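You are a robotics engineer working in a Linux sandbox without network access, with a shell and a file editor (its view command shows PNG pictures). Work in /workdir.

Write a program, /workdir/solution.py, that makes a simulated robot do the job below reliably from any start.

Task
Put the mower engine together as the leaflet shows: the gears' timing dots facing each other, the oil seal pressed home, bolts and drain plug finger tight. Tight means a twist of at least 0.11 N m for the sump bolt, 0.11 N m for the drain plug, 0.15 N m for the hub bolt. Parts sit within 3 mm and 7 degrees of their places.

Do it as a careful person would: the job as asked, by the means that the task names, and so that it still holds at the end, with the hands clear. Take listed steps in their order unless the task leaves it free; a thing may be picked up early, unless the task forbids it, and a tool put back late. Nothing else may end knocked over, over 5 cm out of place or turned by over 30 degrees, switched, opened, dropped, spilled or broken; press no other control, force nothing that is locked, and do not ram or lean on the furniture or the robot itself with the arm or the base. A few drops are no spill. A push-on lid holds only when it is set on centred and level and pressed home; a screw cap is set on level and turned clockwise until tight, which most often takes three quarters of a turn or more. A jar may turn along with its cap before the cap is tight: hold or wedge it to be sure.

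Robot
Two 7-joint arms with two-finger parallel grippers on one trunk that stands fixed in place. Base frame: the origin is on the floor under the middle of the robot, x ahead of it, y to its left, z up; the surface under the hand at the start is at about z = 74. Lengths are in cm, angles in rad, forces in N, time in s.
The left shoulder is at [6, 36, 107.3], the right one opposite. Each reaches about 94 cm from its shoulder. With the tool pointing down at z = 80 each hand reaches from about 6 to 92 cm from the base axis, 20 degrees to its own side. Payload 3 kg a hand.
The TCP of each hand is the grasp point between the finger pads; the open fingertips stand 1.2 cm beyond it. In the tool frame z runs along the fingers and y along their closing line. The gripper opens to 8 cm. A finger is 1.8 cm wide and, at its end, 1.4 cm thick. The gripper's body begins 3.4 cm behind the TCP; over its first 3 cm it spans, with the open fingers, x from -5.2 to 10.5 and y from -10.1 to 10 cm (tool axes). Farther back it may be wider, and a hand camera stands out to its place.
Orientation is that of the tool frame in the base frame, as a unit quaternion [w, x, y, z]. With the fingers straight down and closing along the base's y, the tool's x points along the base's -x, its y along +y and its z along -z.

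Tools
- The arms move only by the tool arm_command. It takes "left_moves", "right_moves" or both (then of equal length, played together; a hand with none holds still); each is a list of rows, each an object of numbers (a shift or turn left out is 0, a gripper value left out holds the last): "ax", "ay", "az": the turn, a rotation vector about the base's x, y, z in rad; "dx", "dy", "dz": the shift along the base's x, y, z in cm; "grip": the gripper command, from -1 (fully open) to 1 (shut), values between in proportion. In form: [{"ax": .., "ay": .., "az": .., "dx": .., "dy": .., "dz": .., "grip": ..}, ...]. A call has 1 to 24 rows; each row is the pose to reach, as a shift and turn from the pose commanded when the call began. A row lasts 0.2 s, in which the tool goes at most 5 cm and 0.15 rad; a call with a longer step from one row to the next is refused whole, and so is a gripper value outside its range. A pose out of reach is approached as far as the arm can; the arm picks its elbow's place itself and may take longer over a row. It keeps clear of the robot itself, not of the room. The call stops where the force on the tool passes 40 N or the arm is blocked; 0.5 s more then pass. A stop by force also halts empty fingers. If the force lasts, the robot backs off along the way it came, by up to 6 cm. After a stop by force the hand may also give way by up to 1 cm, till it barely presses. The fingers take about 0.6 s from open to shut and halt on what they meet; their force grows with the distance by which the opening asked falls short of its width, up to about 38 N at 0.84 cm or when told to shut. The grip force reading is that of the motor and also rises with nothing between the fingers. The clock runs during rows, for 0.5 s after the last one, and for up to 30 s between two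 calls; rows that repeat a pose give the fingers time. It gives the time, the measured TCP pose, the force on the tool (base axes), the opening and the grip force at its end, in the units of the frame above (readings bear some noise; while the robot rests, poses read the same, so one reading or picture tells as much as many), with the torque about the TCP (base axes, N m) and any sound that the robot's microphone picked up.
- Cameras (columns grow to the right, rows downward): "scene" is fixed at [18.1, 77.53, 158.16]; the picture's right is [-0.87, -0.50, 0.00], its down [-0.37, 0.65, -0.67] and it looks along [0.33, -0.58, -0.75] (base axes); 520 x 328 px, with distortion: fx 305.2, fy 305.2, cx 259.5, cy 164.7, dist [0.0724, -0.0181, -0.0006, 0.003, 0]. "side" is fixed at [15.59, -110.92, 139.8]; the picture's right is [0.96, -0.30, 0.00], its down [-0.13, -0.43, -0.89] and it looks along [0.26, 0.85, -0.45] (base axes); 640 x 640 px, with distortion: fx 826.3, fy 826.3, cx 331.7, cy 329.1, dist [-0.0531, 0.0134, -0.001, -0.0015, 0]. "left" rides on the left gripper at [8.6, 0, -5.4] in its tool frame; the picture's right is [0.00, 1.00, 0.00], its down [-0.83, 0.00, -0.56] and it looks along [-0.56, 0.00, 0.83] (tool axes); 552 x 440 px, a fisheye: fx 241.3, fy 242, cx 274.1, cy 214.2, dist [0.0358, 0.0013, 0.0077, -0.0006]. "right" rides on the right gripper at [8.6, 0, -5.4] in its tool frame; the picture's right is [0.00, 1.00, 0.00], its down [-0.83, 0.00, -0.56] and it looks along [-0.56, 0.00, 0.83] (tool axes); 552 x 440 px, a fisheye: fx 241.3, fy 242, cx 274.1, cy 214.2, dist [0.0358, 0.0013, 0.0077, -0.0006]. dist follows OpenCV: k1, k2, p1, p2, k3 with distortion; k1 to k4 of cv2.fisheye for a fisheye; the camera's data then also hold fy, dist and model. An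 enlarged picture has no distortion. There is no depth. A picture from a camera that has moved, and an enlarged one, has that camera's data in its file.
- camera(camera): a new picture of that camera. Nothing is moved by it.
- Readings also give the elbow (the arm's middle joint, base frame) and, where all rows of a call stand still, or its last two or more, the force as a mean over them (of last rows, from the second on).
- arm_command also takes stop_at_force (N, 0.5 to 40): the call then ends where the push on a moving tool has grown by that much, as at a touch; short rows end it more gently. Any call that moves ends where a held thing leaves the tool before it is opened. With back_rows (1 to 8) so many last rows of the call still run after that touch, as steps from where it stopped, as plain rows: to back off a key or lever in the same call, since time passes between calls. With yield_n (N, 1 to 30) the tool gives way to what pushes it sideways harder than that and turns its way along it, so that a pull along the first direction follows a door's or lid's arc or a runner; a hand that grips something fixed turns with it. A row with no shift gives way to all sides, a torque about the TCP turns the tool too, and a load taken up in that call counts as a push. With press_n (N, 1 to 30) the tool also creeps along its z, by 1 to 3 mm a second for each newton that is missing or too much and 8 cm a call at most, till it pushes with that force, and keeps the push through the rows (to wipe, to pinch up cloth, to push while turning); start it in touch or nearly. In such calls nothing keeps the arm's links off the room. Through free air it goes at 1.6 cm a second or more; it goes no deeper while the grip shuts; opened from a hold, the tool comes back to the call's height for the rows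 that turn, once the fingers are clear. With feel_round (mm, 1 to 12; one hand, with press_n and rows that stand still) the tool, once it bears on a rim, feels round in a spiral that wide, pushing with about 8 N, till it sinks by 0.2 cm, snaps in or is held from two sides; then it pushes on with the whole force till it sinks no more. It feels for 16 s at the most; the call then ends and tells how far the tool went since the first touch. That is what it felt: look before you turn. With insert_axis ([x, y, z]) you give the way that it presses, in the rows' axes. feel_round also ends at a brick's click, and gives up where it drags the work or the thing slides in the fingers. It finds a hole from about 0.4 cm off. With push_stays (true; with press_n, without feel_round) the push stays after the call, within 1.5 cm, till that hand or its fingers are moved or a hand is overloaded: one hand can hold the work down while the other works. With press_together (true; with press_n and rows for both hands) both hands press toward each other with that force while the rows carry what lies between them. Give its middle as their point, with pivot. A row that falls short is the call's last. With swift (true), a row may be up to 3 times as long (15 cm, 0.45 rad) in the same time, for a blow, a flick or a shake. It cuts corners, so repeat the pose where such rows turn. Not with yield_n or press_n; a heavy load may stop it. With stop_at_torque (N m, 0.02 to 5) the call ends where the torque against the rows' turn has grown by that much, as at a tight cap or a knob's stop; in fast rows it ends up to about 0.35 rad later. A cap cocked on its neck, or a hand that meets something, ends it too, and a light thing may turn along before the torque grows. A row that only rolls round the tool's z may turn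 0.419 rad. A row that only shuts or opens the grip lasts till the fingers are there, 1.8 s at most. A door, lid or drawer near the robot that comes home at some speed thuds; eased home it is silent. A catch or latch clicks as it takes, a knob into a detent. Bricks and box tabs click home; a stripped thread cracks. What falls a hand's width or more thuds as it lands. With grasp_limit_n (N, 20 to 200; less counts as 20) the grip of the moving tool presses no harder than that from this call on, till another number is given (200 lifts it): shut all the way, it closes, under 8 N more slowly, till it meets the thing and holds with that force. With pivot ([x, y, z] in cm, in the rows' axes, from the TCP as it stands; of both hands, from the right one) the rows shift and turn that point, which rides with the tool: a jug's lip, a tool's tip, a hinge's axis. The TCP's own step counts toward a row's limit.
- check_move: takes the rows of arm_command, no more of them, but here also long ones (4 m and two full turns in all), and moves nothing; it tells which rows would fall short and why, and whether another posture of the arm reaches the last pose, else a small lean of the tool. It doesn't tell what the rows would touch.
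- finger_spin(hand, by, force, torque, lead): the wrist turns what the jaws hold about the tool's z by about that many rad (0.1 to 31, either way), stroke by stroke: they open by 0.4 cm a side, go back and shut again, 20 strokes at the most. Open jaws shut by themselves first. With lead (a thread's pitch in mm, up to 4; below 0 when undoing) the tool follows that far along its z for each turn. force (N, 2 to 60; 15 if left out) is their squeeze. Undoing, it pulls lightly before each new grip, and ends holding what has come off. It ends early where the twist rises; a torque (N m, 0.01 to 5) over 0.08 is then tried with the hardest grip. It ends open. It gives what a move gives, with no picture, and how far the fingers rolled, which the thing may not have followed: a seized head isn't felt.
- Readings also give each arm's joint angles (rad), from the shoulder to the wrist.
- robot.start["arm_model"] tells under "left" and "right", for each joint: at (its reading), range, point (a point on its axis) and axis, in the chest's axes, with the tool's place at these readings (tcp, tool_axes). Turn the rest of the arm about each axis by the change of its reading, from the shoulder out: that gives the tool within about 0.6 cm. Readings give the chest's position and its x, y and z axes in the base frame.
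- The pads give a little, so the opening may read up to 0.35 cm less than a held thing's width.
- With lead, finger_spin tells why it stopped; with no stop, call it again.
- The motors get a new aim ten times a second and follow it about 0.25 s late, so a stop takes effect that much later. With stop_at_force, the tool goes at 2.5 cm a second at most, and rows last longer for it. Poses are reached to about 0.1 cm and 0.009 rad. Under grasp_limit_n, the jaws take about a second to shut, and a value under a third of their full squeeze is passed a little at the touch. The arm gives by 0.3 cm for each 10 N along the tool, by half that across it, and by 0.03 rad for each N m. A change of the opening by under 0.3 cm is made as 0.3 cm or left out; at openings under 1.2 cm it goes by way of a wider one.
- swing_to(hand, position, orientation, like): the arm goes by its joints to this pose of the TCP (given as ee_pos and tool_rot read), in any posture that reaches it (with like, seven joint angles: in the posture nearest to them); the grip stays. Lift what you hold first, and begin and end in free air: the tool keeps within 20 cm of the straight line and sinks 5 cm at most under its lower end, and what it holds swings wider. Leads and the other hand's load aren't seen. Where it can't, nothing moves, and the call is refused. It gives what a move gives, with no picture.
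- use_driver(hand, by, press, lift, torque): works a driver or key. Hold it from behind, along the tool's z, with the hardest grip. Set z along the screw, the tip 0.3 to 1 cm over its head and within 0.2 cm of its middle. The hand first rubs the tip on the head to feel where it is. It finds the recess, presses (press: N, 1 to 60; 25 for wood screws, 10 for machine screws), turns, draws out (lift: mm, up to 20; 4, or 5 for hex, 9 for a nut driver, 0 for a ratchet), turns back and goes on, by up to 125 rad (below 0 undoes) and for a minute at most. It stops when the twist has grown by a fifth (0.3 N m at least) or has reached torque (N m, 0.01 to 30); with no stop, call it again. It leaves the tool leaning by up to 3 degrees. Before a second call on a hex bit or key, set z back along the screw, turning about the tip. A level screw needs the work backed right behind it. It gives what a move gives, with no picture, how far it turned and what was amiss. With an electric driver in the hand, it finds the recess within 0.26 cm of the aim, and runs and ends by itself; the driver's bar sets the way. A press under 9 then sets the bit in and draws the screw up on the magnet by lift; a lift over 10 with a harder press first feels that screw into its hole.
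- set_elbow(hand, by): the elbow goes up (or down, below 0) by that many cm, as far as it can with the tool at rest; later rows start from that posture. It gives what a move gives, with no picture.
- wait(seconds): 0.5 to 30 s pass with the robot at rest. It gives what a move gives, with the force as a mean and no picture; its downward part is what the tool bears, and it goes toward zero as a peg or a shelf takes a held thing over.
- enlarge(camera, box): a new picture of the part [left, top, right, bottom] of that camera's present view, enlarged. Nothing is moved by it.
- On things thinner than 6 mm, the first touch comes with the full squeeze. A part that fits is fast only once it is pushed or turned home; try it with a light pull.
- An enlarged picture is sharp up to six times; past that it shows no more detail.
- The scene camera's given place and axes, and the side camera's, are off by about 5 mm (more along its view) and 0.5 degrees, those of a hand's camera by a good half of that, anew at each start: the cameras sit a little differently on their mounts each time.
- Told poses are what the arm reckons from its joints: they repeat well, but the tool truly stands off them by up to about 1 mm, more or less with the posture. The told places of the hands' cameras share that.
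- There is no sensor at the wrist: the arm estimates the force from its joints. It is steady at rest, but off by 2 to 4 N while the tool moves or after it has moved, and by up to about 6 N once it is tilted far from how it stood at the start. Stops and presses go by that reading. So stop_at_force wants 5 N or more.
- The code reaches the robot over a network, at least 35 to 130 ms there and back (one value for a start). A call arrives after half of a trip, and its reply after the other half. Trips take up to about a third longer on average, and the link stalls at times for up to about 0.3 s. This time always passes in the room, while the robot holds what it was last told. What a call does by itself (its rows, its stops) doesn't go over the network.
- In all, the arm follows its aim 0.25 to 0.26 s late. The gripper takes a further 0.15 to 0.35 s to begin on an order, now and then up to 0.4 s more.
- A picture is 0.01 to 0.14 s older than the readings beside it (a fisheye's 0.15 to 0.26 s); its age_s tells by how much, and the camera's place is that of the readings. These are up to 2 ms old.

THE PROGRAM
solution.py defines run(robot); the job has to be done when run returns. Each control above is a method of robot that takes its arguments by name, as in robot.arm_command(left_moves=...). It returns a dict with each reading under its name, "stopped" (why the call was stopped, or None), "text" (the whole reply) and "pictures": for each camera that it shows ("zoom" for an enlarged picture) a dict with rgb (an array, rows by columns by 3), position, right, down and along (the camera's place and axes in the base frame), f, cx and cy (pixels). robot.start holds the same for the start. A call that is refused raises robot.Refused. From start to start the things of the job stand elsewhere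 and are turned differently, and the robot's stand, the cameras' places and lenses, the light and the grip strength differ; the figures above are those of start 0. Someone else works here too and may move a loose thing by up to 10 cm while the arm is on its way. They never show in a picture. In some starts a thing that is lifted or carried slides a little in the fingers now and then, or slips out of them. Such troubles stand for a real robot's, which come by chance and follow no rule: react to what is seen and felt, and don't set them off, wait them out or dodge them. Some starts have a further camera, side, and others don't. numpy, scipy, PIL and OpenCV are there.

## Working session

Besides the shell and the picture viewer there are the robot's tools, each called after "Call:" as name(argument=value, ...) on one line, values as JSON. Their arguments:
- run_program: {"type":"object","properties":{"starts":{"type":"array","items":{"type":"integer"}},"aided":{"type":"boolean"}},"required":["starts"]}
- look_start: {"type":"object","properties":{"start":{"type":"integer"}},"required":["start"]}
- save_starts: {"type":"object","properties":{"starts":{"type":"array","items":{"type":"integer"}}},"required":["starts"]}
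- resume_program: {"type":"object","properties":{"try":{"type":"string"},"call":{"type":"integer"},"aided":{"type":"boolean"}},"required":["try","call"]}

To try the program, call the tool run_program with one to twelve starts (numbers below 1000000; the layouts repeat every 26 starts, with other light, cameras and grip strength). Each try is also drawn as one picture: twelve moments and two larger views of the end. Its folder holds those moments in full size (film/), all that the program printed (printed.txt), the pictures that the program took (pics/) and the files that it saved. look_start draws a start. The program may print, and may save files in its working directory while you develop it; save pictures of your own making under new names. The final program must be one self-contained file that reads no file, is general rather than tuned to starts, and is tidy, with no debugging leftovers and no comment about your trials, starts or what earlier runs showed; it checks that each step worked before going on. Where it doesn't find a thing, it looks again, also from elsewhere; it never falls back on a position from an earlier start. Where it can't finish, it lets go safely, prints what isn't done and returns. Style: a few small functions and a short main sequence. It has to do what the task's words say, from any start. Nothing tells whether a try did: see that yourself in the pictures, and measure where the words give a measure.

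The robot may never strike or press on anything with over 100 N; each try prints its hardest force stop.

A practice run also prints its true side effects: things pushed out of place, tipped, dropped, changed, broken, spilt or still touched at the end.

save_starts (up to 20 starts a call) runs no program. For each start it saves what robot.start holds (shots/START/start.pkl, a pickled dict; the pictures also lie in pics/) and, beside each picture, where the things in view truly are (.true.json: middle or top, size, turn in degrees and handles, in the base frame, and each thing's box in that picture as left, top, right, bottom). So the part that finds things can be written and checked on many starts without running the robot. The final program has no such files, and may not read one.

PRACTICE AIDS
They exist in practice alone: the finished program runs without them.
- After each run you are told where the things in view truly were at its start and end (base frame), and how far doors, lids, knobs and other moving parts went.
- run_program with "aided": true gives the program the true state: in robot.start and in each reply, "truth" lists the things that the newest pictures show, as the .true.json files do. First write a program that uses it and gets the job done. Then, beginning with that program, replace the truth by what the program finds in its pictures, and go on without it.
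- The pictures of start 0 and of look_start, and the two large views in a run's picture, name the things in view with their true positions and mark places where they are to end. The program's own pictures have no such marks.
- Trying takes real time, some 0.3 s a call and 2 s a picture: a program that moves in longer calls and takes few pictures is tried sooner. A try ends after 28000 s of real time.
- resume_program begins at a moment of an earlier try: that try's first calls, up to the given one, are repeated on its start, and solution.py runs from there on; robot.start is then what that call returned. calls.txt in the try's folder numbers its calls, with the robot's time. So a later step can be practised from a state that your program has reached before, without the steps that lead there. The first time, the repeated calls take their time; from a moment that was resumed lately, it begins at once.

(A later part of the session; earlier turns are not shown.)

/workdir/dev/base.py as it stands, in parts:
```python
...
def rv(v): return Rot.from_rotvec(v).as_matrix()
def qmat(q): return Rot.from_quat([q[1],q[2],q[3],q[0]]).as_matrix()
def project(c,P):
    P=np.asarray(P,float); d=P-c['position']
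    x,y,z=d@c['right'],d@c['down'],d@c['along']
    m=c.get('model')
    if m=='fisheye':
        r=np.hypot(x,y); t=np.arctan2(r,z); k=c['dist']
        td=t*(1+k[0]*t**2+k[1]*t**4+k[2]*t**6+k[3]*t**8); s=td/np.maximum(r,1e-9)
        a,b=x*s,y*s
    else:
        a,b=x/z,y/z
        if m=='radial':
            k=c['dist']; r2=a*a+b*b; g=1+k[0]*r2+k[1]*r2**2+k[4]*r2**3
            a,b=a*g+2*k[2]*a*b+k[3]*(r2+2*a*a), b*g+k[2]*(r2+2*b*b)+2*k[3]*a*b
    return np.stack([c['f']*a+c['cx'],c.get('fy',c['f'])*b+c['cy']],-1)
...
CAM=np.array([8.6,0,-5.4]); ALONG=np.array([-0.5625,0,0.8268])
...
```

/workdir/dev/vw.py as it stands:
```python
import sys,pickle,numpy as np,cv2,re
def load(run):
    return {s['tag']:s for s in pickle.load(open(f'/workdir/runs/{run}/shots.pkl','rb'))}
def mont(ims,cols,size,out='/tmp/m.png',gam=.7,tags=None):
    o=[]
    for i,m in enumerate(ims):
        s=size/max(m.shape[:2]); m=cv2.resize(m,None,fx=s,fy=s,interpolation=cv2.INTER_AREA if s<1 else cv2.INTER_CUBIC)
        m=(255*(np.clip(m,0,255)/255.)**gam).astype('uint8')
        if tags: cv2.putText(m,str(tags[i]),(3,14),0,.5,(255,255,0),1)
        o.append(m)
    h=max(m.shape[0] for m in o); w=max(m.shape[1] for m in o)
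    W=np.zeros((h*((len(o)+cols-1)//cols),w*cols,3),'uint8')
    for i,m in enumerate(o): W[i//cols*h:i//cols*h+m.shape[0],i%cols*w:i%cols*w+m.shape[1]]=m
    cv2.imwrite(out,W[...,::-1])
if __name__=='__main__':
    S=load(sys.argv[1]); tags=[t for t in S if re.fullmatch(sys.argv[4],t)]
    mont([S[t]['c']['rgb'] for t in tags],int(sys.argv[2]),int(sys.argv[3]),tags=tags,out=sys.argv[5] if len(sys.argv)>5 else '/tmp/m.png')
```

View /tmp/m.png

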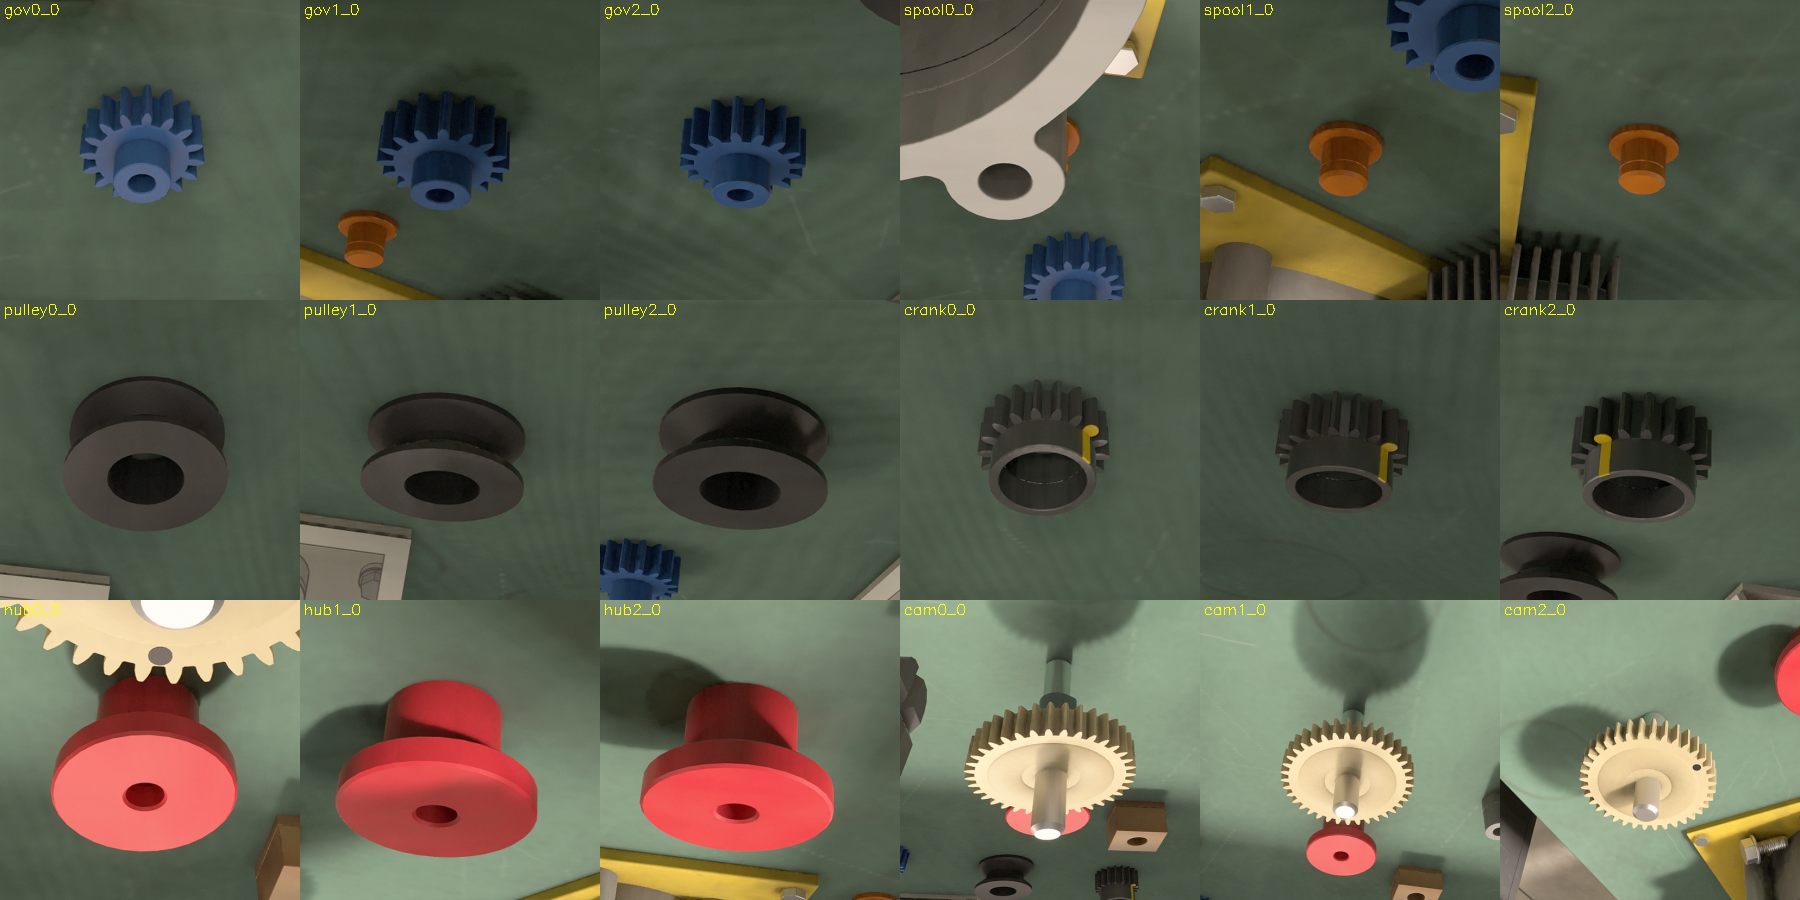

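View /tmp/m2.png

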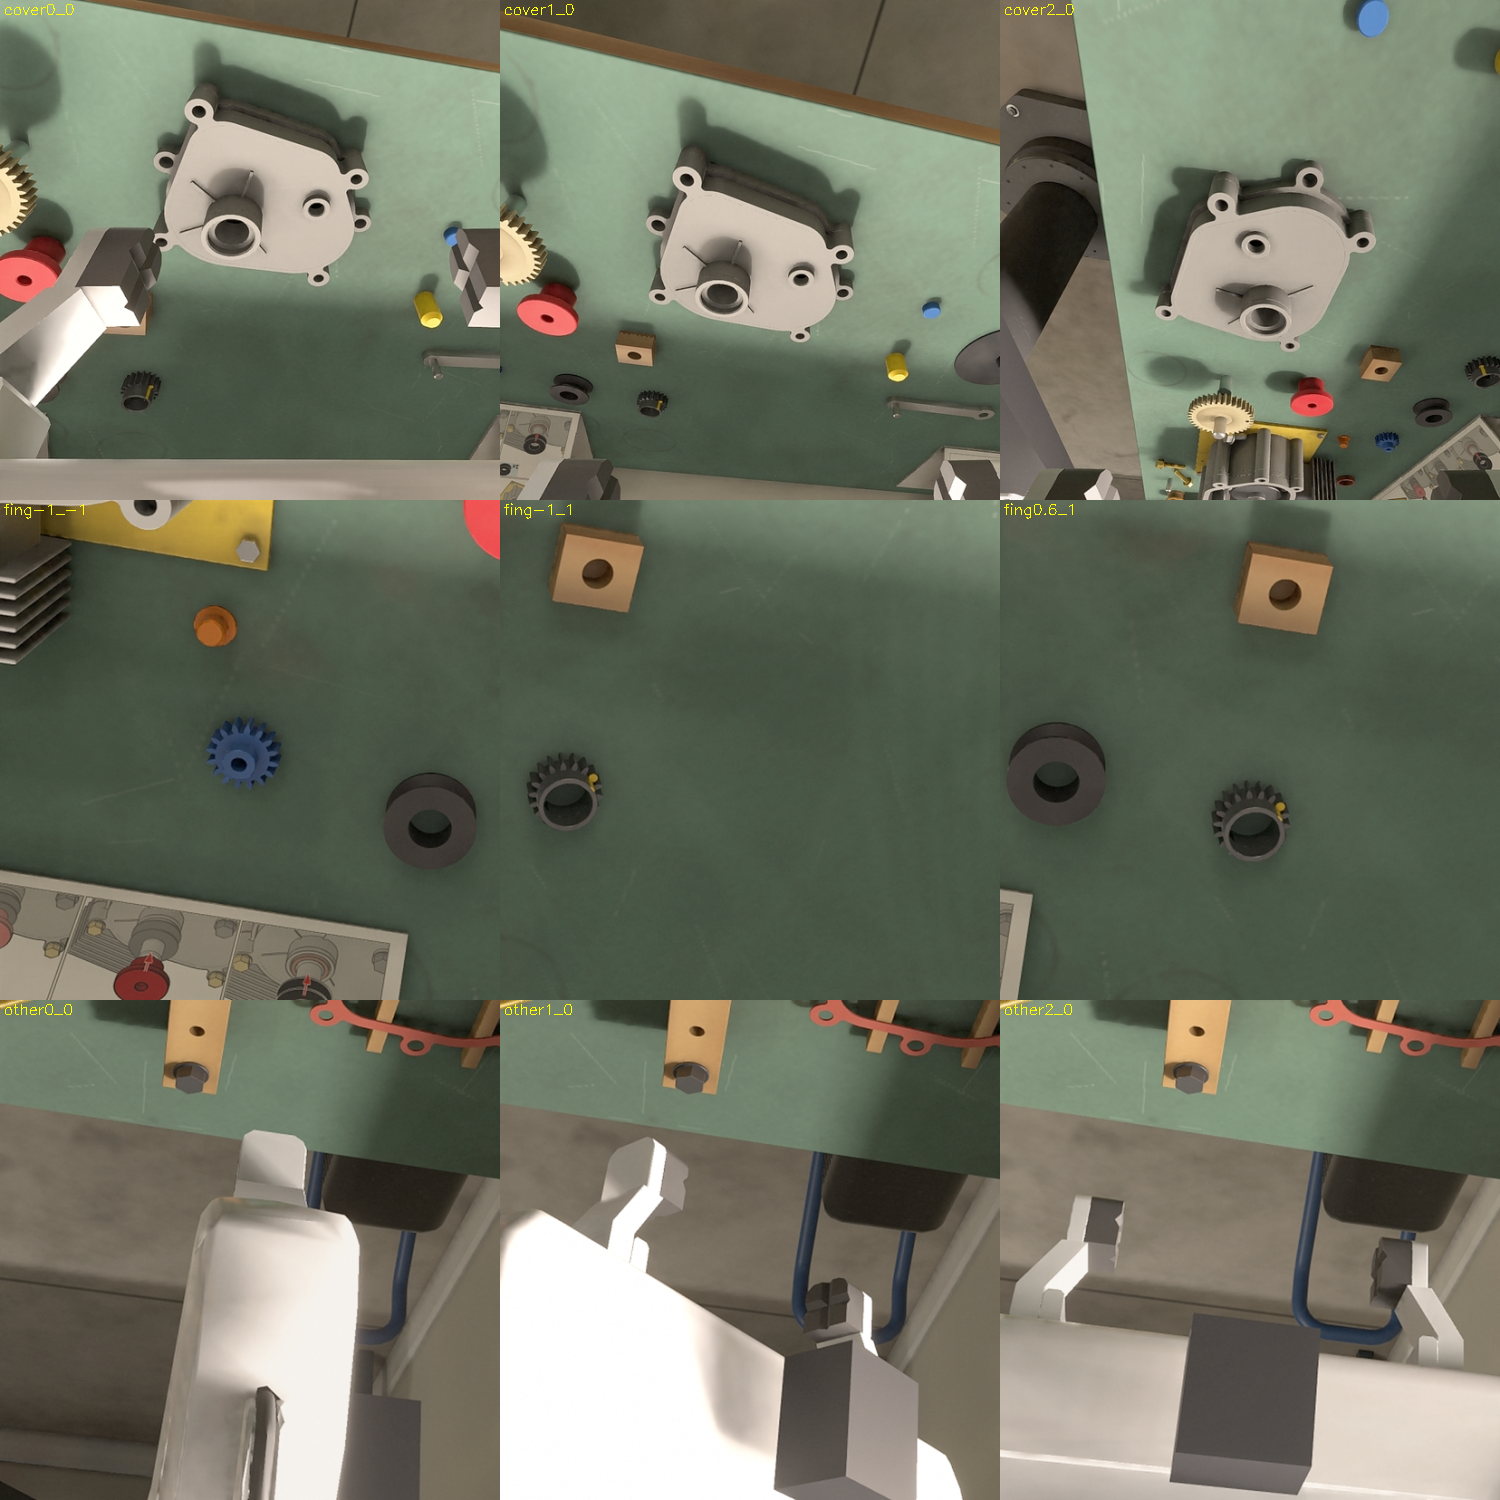

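```bash
cd /workdir; python3 dev/vw.py 005_start0 3 552 'case(0|1|3|4|6|10)_0'
```

```text
(no output)
```

View /tmp/m.png

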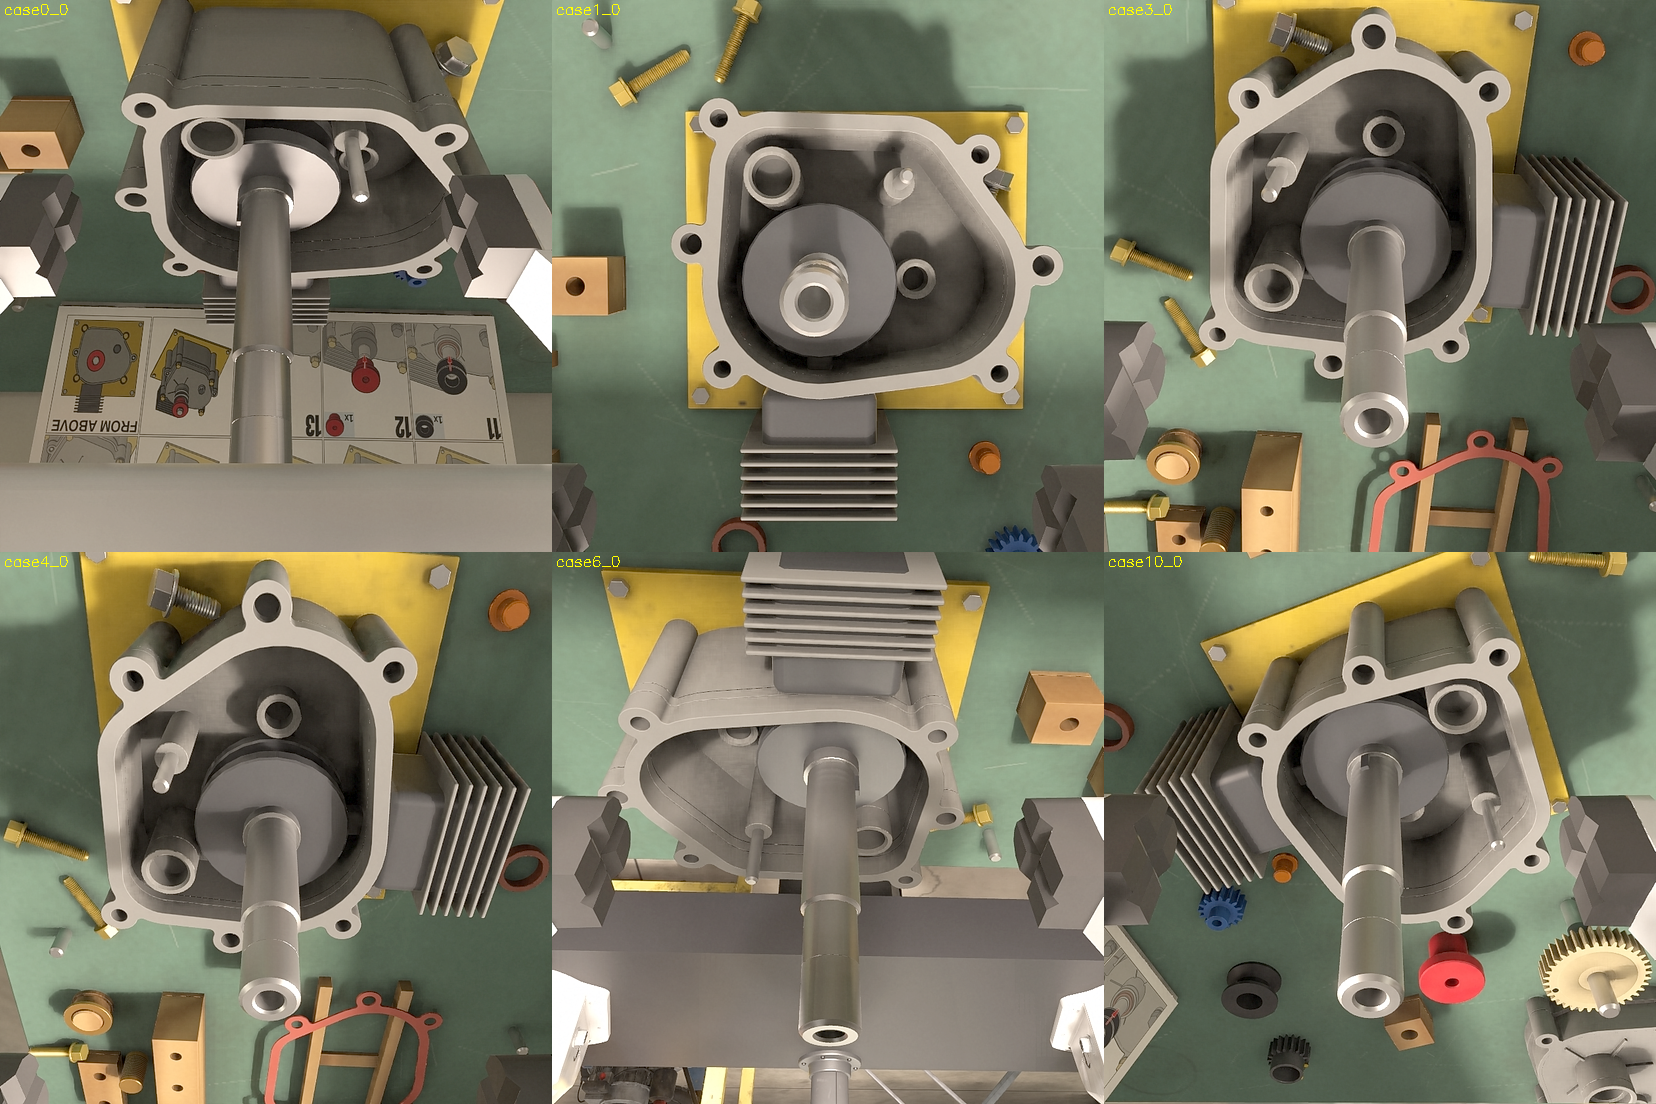

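```bash
cd /workdir; cat > dev/ba.py <<'EOF'
import sys; sys.path.insert(0,'/workdir/dev')
from base import *; from vw import *
from scipy.optimize import least_squares
from scipy.ndimage import map_coordinates, gaussian_filter
np.set_printoptions(precision=3,suppress=True,linewidth=160)
NOM=np.array([[0,1,0],[-.8268,0,-.5625],[-.5625,0,.8268]]).T
def corr(s,he,mode='cam'):
    c=dict(s['c'])
    if mode=='cam':
        A=np.array([c['right'],c['down'],c['along']]).T; u,_,v=np.linalg.svd(A); A=u@v; p=c['position']
    else:
        T=qmat(s['q']); A=T@NOM; p=s['p']+T@CAM
    c['position']=p+A@he[:3]; A=A@rv(he[3:6]); c['right'],c['down'],c['along']=A.T
    return c
def ray(c,uv):
    d=c['right']*(uv[0]-c['cx'])/c['f']+c['down']*(uv[1]-c['cy'])/c['f']+c['along']; return d/np.linalg.norm(d)
def tri(obs):
    A=np.zeros((3,3));b=np.zeros(3)
    for c,uv in obs:
        d=ray(c,uv); M=np.eye(3)-np.outer(d,d); A+=M; b+=M@c['position']
    return np.linalg.solve(A,b)
def onz(c,uv,z):
    d=ray(c,uv); return c['position']+d*(z-c['position'][2])/d[2]
def edges(s,uv,n,L,sig=1.0):
    if 'sm' not in s: s['sm']=gaussian_filter(np.sqrt(s['c']['rgb'].astype('f4')),(sig,sig,0))
    t=np.arange(-L-1,L+1.01,.5); q=uv[:,None]+n[:,None]*t[:,None]
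    pr=np.stack([map_coordinates(s['sm'][...,k],[q[...,1],q[...,0]],order=1,mode='nearest') for k in range(3)],-1)
    g=np.linalg.norm(pr[:,2:]-pr[:,:-2],axis=-1); t=t[1:-1]
    i=np.argmax((g*np.exp(-.5*(t/L)**2*1.5))[:,1:-1],1)+1; r=np.arange(len(uv))
    a,b,c=g[r,i-1],g[r,i],g[r,i+1]; ok=(b>=a)&(b>=c)&(b>.25)
    o=t[i]+.25*np.clip((a-c)/np.minimum(a-2*b+c,-1e-6),-1,1)
    H,W=s['c']['rgb'].shape[:2]
    ok&=(uv[:,0]>L+2)&(uv[:,0]<W-L-3)&(uv[:,1]>L+2)&(uv[:,1]<H-L-3)
    return o,ok
def circ(p,a): return np.stack([p[0]+p[3]*np.cos(a),p[1]+p[3]*np.sin(a),p[2]+0*a],-1)
def draw(c,Ps,col=(0,255,0)):
    im=c['rgb'].copy()
    for P in Ps:
        for u in project(c,P):
            if np.isfinite(u).all() and abs(u).max()<3000: cv2.circle(im,(int(u[0]*16),int(u[1]*16)),6,col,-1,cv2.LINE_AA,4)
    return im
EOF
cat > dev/t1.py <<'EOF'
from ba import *
S=load('005_start0')
a=dict(A=(166,119),B=(138,243),C=(170,369),D=(448,373),E=(491,264),F=(429,155),top=(263,300),cam=(363,278),gov=(353,177),st=(220,175))
b=dict(A=(113,334),B=(228,363),C=(346,347),D=(386,91),E=(269,36),F=(145,98),top=(270,419),cam=(280,134),gov=(166,195),st=(168,287))
for k in a: print(k,tri([(S['case1_0']['c'],a[k]),(S['case3_0']['c'],b[k])]))
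for k in range(12):
    s=S[f'case{k}_full'];T=qmat(s['q']);c=s['c']
    print(k,T.T@(c['position']-s['p']),T.T@c['along'],T.T@c['right'],s['cp']-s['p'],Rot.from_matrix(s['cR']@T.T).as_rotvec())
EOF
cd dev; python3 t1.py
```

```text
A [45.037 -2.349 82.384]
B [51.078 -3.79  82.387]
C [57.25  -2.264 82.534]
D [57.567 11.447 82.302]
E [52.139 13.521 82.329]
F [46.807 10.405 82.532]
top [52.985  2.534 92.363]
cam [53.053  7.887 78.104]
gov [48.088  6.486 84.206]
st [47.691  0.172 81.636]
0 [ 8.68 -0.07 -5.35] [-0.562 -0.     0.827] [-0.  1.  0.] [-0.002  0.08  -0.025] [0. 0. 0.]
1 [ 8.639 -0.055 -5.348] [-0.562 -0.001  0.827] [-0.001  1.     0.001] [0.002 0.01  0.03 ] [-0.002 -0.001  0.001]
2 [ 8.608 -0.075 -5.347] [-0.562  0.001  0.827] [ 0.  1. -0.] [ 0.044  0.089 -0.025] [ 0.002 -0.001  0.001]
3 [ 8.551 -0.027 -5.365] [-0.562 -0.002  0.827] [-0.     1.     0.002] [0.047 0.067 0.008] [0.003 0.003 0.003]
4 [ 8.567 -0.045 -5.355] [-0.562 -0.001  0.827] [-0.     1.     0.001] [0.027 0.018 0.009] [0.003 0.003 0.004]
5 [ 8.514  0.02  -5.349] [-0.562 -0.001  0.827] [-0.001  1.     0.   ] [ 0.033 -0.016  0.045] [ 0.002  0.003 -0.003]
6 [ 8.537  0.083 -5.306] [-0.562 -0.001  0.827] [-0.002  1.     0.   ] [ 0.055  0.03  -0.042] [ 0.004  0.004 -0.004]
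7 [ 8.567  0.075 -5.316] [-0.563 -0.001  0.827] [-0.002  1.     0.   ] [ 0.014 -0.033 -0.03 ] [ 0.004  0.004 -0.004]
8 [ 8.629 -0.103 -5.358] [-0.561  0.001  0.828] [-0.     1.    -0.001] [ 0.001 -0.004  0.02 ] [0.003 0.003 0.   ]
9 [ 8.691  0.002 -5.324] [-0.563 -0.     0.826] [0. 1. 0.] [-0.009  0.004  0.03 ] [ 0.001 -0.002  0.002]
10 [ 8.67  -0.001 -5.36 ] [-0.562 -0.001  0.827] [0.001 1.    0.002] [0.002 0.044 0.005] [ 0.    -0.001  0.002]
11 [ 8.66  -0.058 -5.359] [-0.563  0.     0.826] [-0.  1. -0.] [ 0.03   0.02  -0.018] [0.002 0.001 0.   ]
```

```bash
cd /workdir; cat > dev/t2.py <<'EOF'
from ba import *
S=load('005_start0')
V=[s for t,s in S.items() if t.startswith('case') and not t.endswith('full')]
C=dict(A=[45.04,-2.35,82.4,.42],B=[51.08,-3.79,82.4,.52],C=[57.25,-2.26,82.4,.42],D=[57.57,11.45,82.4,.42],E=[52.14,13.52,82.4,.52],F=[46.8,10.4,82.4,.42],top=[52.985,2.534,92.36,.55])
names=list(C); ang=np.linspace(0,2*np.pi,32,endpoint=False)
for mode in('cam','tool'):
    x=np.r_[np.zeros(6),np.array([C[k] for k in names]).ravel()]
    for L in (12,8,5,4,3,3):
        obs=[]
        for s in V:
            c=corr(s,x[:6],mode)
            for i,k in enumerate(names):
                p=x[6+4*i:10+4*i]; u=project(c,circ(p,ang)); t=project(c,circ(p,ang+.01))-u; n=t[:,::-1]*[1,-1]; n/=np.linalg.norm(n,axis=1)[:,None]
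                sc=c['f']/np.linalg.norm(p[:3]-c['position'])
                o,ok=edges(s,u,n,int(max(2,L*sc/50)))
                if ok.sum()>20: obs.append((s,i,ang[ok],(u+n*o[:,None])[ok],n[ok],sc))
        def res(x,split=False):
            cs={s['tag']:corr(s,x[:6],mode) for s in V}
            r=[((project(cs[s['tag']],circ(x[6+4*i:10+4*i],a))-u)*n).sum(1)/sc*10 for s,i,a,u,n,sc in obs]
            return r if split else np.concatenate(r)
        r=least_squares(res,x,loss='cauchy',f_scale=L*.06,max_nfev=12); x=r.x
        print(mode,L,np.median(abs(r.fun)),x[:3],np.degrees(x[3:6]))
    print(dict(zip(names,x[6:].reshape(-1,4))))
    np.save(f'/tmp/x_{mode}.npy',x)
    if mode=='cam':
        mont([draw(corr(S[t],x[:6],mode),[circ(x[6+4*i:10+4*i],ang) for i in range(len(names))]) for t in ('case1_1','case1_2','case3_3','case4_1','case6_3','case10_0')],3,552)
EOF
cd dev; time python3 t2.py
```

```text
cam 12 0.2576609251565305 [ 0.053 -0.026  0.064] [-0.01   0.037 -0.172]
cam 8 0.08884298370565663 [ 0.168 -0.251  0.227] [ 0.056  0.062 -0.229]
cam 5 0.07963908452558005 [ 0.215 -0.322  0.278] [ 0.055  0.046 -0.21 ]
cam 4 0.07554538826125816 [ 0.247 -0.34   0.295] [ 0.077  0.015 -0.172]
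cam 3 0.07178580491122824 [ 0.261 -0.341  0.306] [ 0.088 -0.004 -0.147]
cam 3 0.06789442157052736 [ 0.272 -0.341  0.318] [ 0.09  -0.021 -0.128]
{'A': array([44.933, -2.151, 81.908,  0.436]), 'B': array([51.04 , -3.556, 81.924,  0.532]), 'C': array([57.256, -2.066, 81.914,  0.435]), 'D': array([57.468, 11.707, 81.913,  0.434]), 'E': array([52.095, 13.796, 81.918,  0.529]), 'F': array([46.672, 10.612, 81.908,  0.435]), 'top': array([52.965,  2.75 , 91.941,  0.523])}
tool 12 0.27595057257397837 [ 0.071 -0.114  0.134] [-0.087 -0.057 -0.119]
tool 8 0.08816917693796858 [ 0.223 -0.384  0.399] [ 0.178 -0.029 -0.133]
tool 5 0.09865677665923753 [ 0.268 -0.385  0.395] [ 0.165 -0.076 -0.116]
tool 4 0.09195547085116987 [ 0.296 -0.384  0.387] [ 0.146 -0.114 -0.086]
tool 3 0.08096988623026484 [ 0.34  -0.378  0.389] [ 0.134 -0.188 -0.029]
tool 3 0.0782153001481797 [ 0.374 -0.368  0.391] [ 0.137 -0.254 -0.004]
{'A': array([44.97 , -2.069, 81.91 ,  0.436]), 'B': array([51.055, -3.5  , 81.908,  0.533]), 'C': array([57.271, -2.026, 81.9  ,  0.435]), 'D': array([57.571, 11.723, 81.865,  0.432]), 'E': array([52.191, 13.822, 81.885,  0.527]), 'F': array([46.752, 10.661, 81.898,  0.434]), 'top': array([53.044,  2.894, 92.007,  0.518])}
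real	0m13.174s
user	0m19.945s
sys	0m0.459s
```

View /tmp/m.png

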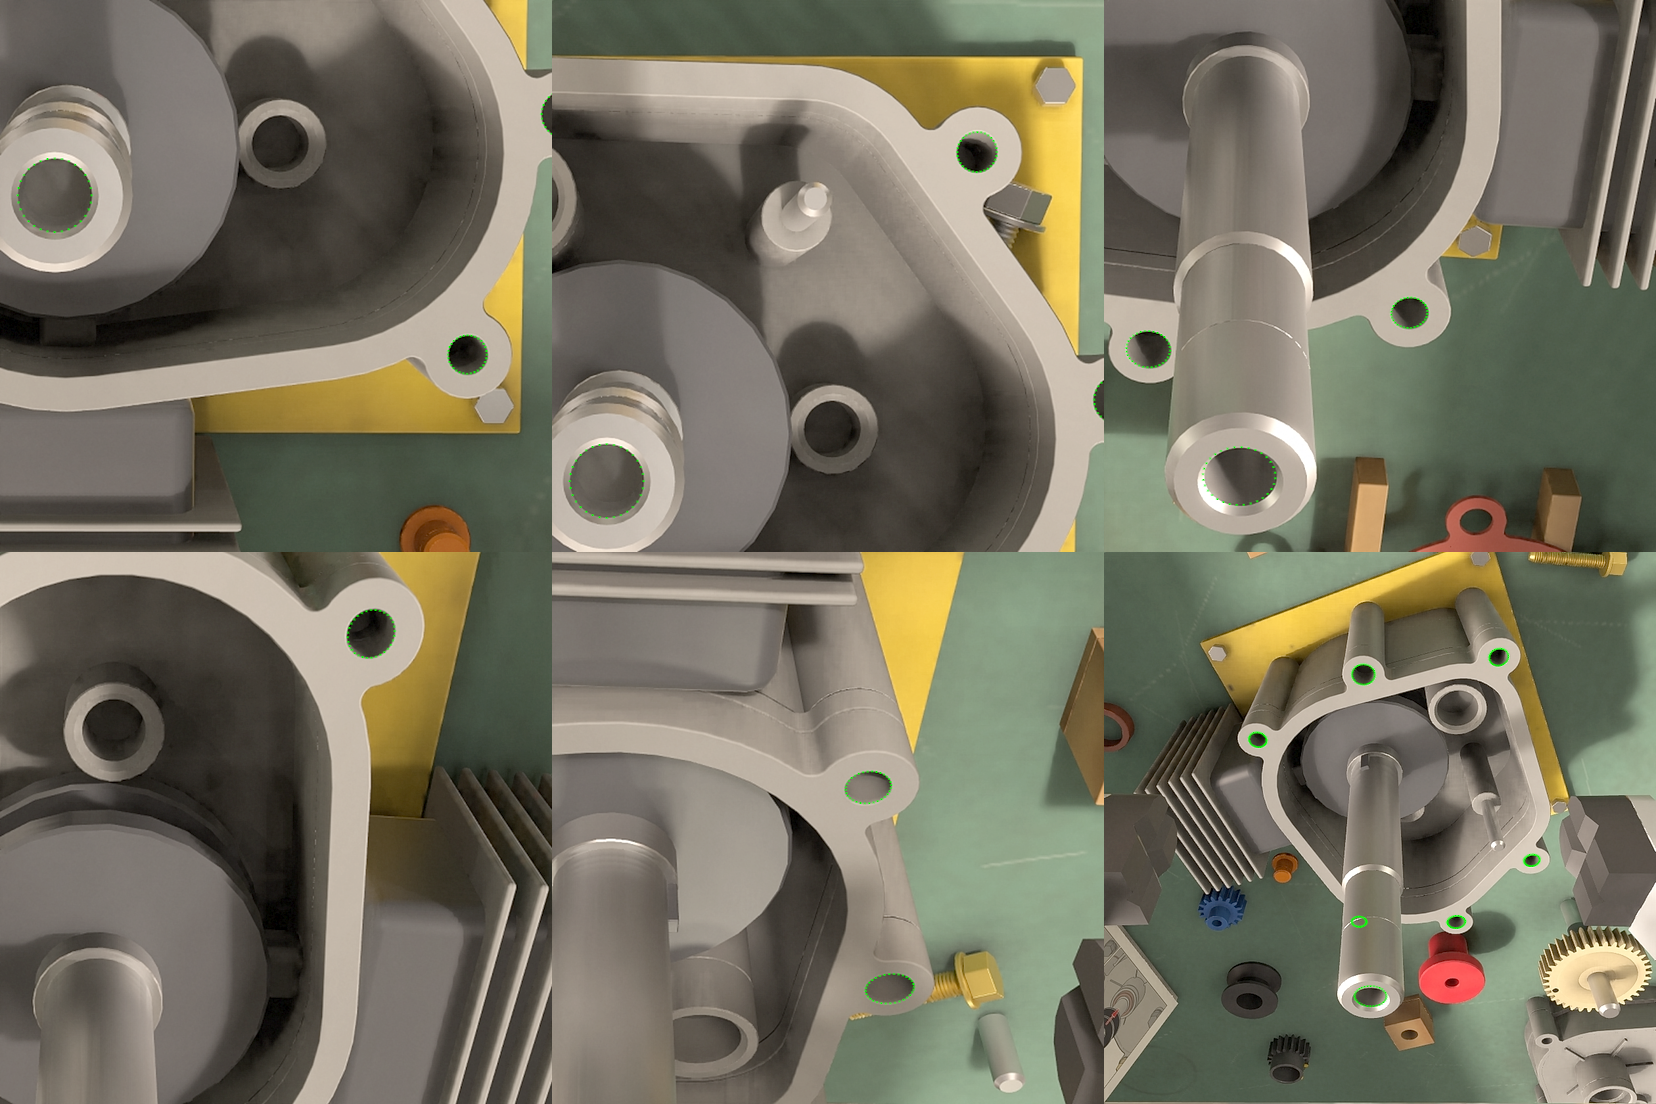

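```bash
cd /workdir; cat >> dev/ba.py <<'EOF'
def gn(res,x,scale,it=4,eps=1e-4):
    x=np.array(x,float)
    for _ in range(it):
        r=res(x); J=np.stack([(res(x+eps*e)-r)/eps for e in np.eye(len(x))],1)
        d=np.zeros(len(x))
        for _ in range(8):
            w=1/(1+((r+J@d)/scale)**2); d=-np.linalg.solve(J.T@(J*w[:,None])+1e-6*np.eye(len(x)),J.T@(w*r))
        x+=d
    return x
def grad(s,sig=1.):
    if 'g' not in s:
        f=np.sqrt(s['c']['rgb'].astype('f4')); f=gaussian_filter(f,(sig,sig,0))
        gy,gx=np.gradient(f,axis=(0,1)); s['g']=np.stack([(gx*gx).sum(-1),(gx*gy).sum(-1),(gy*gy).sum(-1)],-1).astype('f4')
    return s['g']
def hough_rz(V,he,xy,rs,zs,na=48,sat=.5):
    a=np.linspace(0,2*np.pi,na,endpoint=False); acc=np.zeros((len(zs),len(rs))); cnt=acc*0
    R,Z=np.meshgrid(rs,zs)
    for s in V:
        c=corr(s,he); g=grad(s); H,W=g.shape[:2]
        for t in a:
            u=project(c,np.stack([xy[0]+R*np.cos(t),xy[1]+R*np.sin(t),Z],-1)); d=project(c,np.stack([xy[0]+R*np.cos(t+.01),xy[1]+R*np.sin(t+.01),Z],-1))-u
            d/=np.linalg.norm(d,axis=-1,keepdims=True)+1e-9
            G=cv2.remap(g,u[...,0].astype('f4'),u[...,1].astype('f4'),cv2.INTER_LINEAR)
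            nn=G[...,0]*d[...,1]**2-2*G[...,1]*d[...,0]*d[...,1]+G[...,2]*d[...,0]**2; tt=G[...,0]+G[...,2]-nn
            v=np.sqrt(np.maximum(nn,0))-2*np.sqrt(np.maximum(tt,0))
            acc+=np.tanh(np.maximum(v,0)/sat); cnt+=(u[...,0]>0)&(u[...,0]<W)&(u[...,1]>0)&(u[...,1]<H)
    return acc/np.maximum(cnt,cnt.max()*.3)
def peaks(A,rs,zs,n=10,z0=0):
    from scipy.ndimage import maximum_filter
    m=(A==maximum_filter(A,(9,5))); i,j=np.nonzero(m); o=np.argsort(-A[i,j])[:n]
    return ' '.join(f'({rs[j[k]]:.2f},{zs[i[k]]-z0:.2f}:{A[i[k],j[k]]:.2f})' for k in sorted(o,key=lambda k:-i[k]))
EOF
cd dev; sed -i 's/r=least_squares(res,x,loss=.cauchy.,f_scale=L\*.06,max_nfev=12); x=r.x/x=gn(res,x,L*.05,2)/; s/abs(r.fun)/abs(res(x))/' t2.py; python3 t2.py | grep -v " [1854][2]* "
cat > t3.py <<'EOF'
from ba import *
S=load('005_start0'); x=np.load('/tmp/x_cam.npy'); he=x[:6]
V=[s for t,s in S.items() if t.startswith('case') and not t.endswith('full')]
top=x[30:32]
def best(V,xy,rs,zs,rng=.12):
    xy=np.array(xy,float)
    A=hough_rz(V,he,xy,rs,zs,16)
    # refine centre on the strongest circles
    from scipy.ndimage import maximum_filter
    for st in (rng,rng/2,rng/4,rng/8):
        cand=[xy+st*np.array([i,j]) for i in(-1,0,1) for j in(-1,0,1)]
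        sc=[np.sort(hough_rz(V,he,c,rs,zs,12).ravel())[-15:].sum() for c in cand]; xy=cand[np.argmax(sc)]
    return xy
print('crank',top)
rs=np.arange(.3,4,.02); zs=np.arange(77,93,.03); A=hough_rz(V,he,top,rs,zs,24); print(peaks(A,rs,zs,16,74))
for n,xy,r1,z0,z1 in [('cam',[53.0,8.15],1.3,76,79),('gov',[48.0,6.7],1.0,79.5,84.5),('st',[47.65,.35],1.7,80,82.2)]:
    rs=np.arange(.1,r1,.02); zs=np.arange(z0,z1,.04); W=[s for s in V if s['tag'].split('_')[0] in('case1','case3','case4','case7','case8','case9','case5')]
    xy=best(W,xy,rs,zs); A=hough_rz(V,he,xy,rs,zs,24); print(n,xy-top,peaks(A,rs,zs,6,74))
print(x[6:].reshape(-1,4)-np.r_[top,74,0])
EOF
time python3 t3.py
```

```text
cam 3 0.07280763804019223 [ 0.26  -0.339  0.299] [ 0.087 -0.002 -0.147]
cam 3 0.06747072104892651 [ 0.261 -0.344  0.307] [ 0.083 -0.001 -0.138]
{'A': array([44.932, -2.155, 81.912,  0.437]), 'B': array([51.041, -3.56 , 81.925,  0.532]), 'C': array([57.256, -2.066, 81.918,  0.435]), 'D': array([57.467, 11.712, 81.915,  0.434]), 'E': array([52.093, 13.798, 81.917,  0.529]), 'F': array([46.667, 10.612, 81.91 ,  0.436]), 'top': array([52.965,  2.747, 91.945,  0.523])}
tool 3 0.08185430859766717 [ 0.343 -0.372  0.369] [ 0.139 -0.197 -0.03 ]
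tool 3 0.07287742569375183 [ 0.376 -0.369  0.366] [ 0.138 -0.259  0.004]
{'A': array([44.963, -2.07 , 81.911,  0.436]), 'B': array([51.054, -3.503, 81.907,  0.533]), 'C': array([57.28 , -2.031, 81.894,  0.436]), 'D': array([57.581, 11.737, 81.85 ,  0.435]), 'E': array([52.19 , 13.828, 81.893,  0.528]), 'F': array([46.754, 10.675, 81.889,  0.435]), 'top': array([53.045,  2.833, 91.961,  0.521])}
crank [52.965  2.747]
(0.54,18.75:0.26) (0.56,18.39:0.32) (0.78,18.21:0.32) (1.08,18.18:0.33) (0.96,18.06:0.71) (0.62,18.03:0.73) (0.52,17.94:0.85) (1.10,17.91:0.70) (0.98,17.76:0.35) (1.12,15.99:0.25) (1.10,13.92:0.36) (1.24,13.77:0.42) (1.26,6.99:0.28) (1.50,6.90:0.52) (1.50,6.18:0.33) (3.98,6.15:0.71)
cam [-0.01   5.403] (1.22,4.60:0.18) (0.54,4.52:0.19) (1.12,3.96:0.72) (0.72,3.76:0.68) (0.60,2.92:0.21) (1.14,2.36:0.19)
gov [-5.01   4.043] (0.22,9.94:0.60) (0.36,9.82:0.68) (0.14,9.66:0.18) (0.36,9.14:0.17) (0.36,6.94:0.22) (0.80,6.90:0.72)
st [-5.39  -2.397] (0.22,8.20:0.19) (0.44,7.92:0.17) (0.70,7.56:0.22) (1.18,7.16:0.63) (1.44,7.12:0.83) (1.02,7.00:0.83)
[[-8.033 -4.901  7.912  0.437]
 [-1.924 -6.307  7.925  0.532]
 [ 4.291 -4.813  7.918  0.435]
 [ 4.502  8.965  7.915  0.434]
 [-0.872 11.051  7.917  0.529]
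 [-6.298  7.866  7.91   0.436]
 [ 0.     0.    17.945  0.523]]
real	0m35.651s
user	0m34.326s
sys	0m1.266s
```

```bash
cd /workdir/dev; cat > t4.py <<'EOF'
from ba import *
S=load('005_start0'); x=np.load('/tmp/x_cam.npy'); he=x[:6]
def best(V,xy,rs,zs,rng=.06):
    xy=np.array(xy,float)
    for st in (rng,rng/2,rng/4):
        cand=[xy+st*np.array([i,j]) for i in(-1,0,1) for j in(-1,0,1)]
        sc=[np.sort(hough_rz(V,he,c,rs,zs,24).ravel())[-25:].sum() for c in cand]; xy=cand[np.argmax(sc)]
    return xy
parts=dict(gov=[70.9,15.2,2,2.4],spool=[64.6,13.3,1.2,1.7],pulley=[73.2,25,2.6,2.1],crank=[74.5,35.2,2.2,2.5],hub=[55.9,26.7,2.8,3.5],cam=[45.2,25.7,4,8.3])
ims=[]
for n,(X,Y,r1,z1) in parts.items():
    V=[S[f'{n}{i}_0'] for i in range(3)]
    if n=='spool': V=V[1:]
    rs=np.arange(.2,r1,.015); zs=np.arange(73.8,74+z1,.02)
    xy=best(V,[X,Y],rs,zs); A=hough_rz(V,he,xy,rs,zs,48,.25); print(n,xy,peaks(A,rs,zs,12,74))
    ims.append(np.repeat((A[::-1]/A.max()*255)[...,None],3,2).astype('uint8'))
V=[S[f'cover{i}_0'] for i in range(3)]
k=552/500
def T(*uv): return tri([(corr(s,he),np.array(u)*k) for s,u in zip(V,uv)])
for n,uv in dict(boss=[(231,235),(221,297),(266,319)],plug=[(316,208),(301,277),(254,244)],A=[(198,110),(186,178),(165,311)],F=[(356,178),(341,253),(220,203)],D=[(318,278),(299,335),(363,240)],E=[(361,223),(344,292),(309,178)]).items(): print(n,T(*uv))
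mont(ims,6,300,gam=1)
mont([s['c']['rgb'][60:400,100:440] for s in V],3,680,'/tmp/m2.png')
EOF
time python3 t4.py
```

```text
gov [70.9   15.215] (0.25,2.28:0.28) (0.38,2.22:0.22) (0.59,2.12:0.43) (0.20,2.12:0.36) (0.38,1.98:1.00) (0.79,1.98:0.89) (0.59,1.84:0.45) (0.23,1.66:0.28) (0.23,1.42:0.26) (0.79,1.06:0.50) (1.31,1.06:0.30) (1.70,-0.20:0.23)
spool [64.6   13.255] (0.53,1.32:0.79) (0.65,1.24:0.96) (0.89,1.10:0.37) (0.64,0.92:0.48) (0.46,0.76:0.36) (0.31,0.70:0.35) (0.88,0.32:0.35) (1.01,0.16:0.76) (0.64,0.16:0.52) (0.86,0.04:0.42) (1.09,0.02:0.53) (1.01,-0.04:0.57)
pulley [73.185 25.   ] (1.70,2.08:0.25) (0.50,2.06:0.22) (0.59,2.02:0.23) (0.67,1.98:0.23) (0.71,1.96:0.21) (2.39,1.74:0.87) (1.12,1.72:0.99) (2.41,1.54:0.30) (0.56,1.42:0.21) (2.41,0.14:0.50) (2.42,-0.04:0.54) (2.17,-0.18:0.21)
crank [74.425 35.125] (1.04,2.24:0.33) (1.40,2.20:0.52) (1.27,2.10:0.99) (1.55,2.10:0.72) (1.45,2.02:0.60) (1.57,1.94:0.31) (1.22,1.90:0.26) (0.95,1.76:0.27) (0.58,1.74:0.26) (0.76,1.62:0.27) (1.42,1.04:0.26) (1.99,-0.08:0.27)
hub [55.81  26.685] (2.53,3.12:0.89) (0.64,3.12:0.86) (0.53,3.04:0.98) (2.62,3.04:0.95) (0.35,2.96:0.25) (0.23,2.90:0.22) (2.36,2.88:0.24) (2.26,2.82:0.25) (2.18,2.76:0.23) (2.62,2.38:0.49) (2.36,2.20:0.22) (1.63,-0.02:0.49)
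cam [45.2   25.655] (0.22,8.14:0.27) (0.52,7.90:0.87) (0.71,7.74:0.70) (1.37,5.80:0.33) (2.80,5.72:0.63) (1.28,5.72:0.45) (0.74,5.72:0.33) (3.31,5.70:0.40) (1.39,0.98:0.26) (0.68,0.06:0.43) (0.64,-0.02:0.43) (0.67,-0.20:0.29)
boss [47.438 42.645 78.863]
plug [45.362 48.919 77.226]
A [38.528 39.244 76.717]
F [42.494 51.562 76.773]
D [53.492 50.712 76.704]
E [48.414 53.835 74.942]
real	0m28.893s
user	0m29.519s
sys	0m0.691s
```

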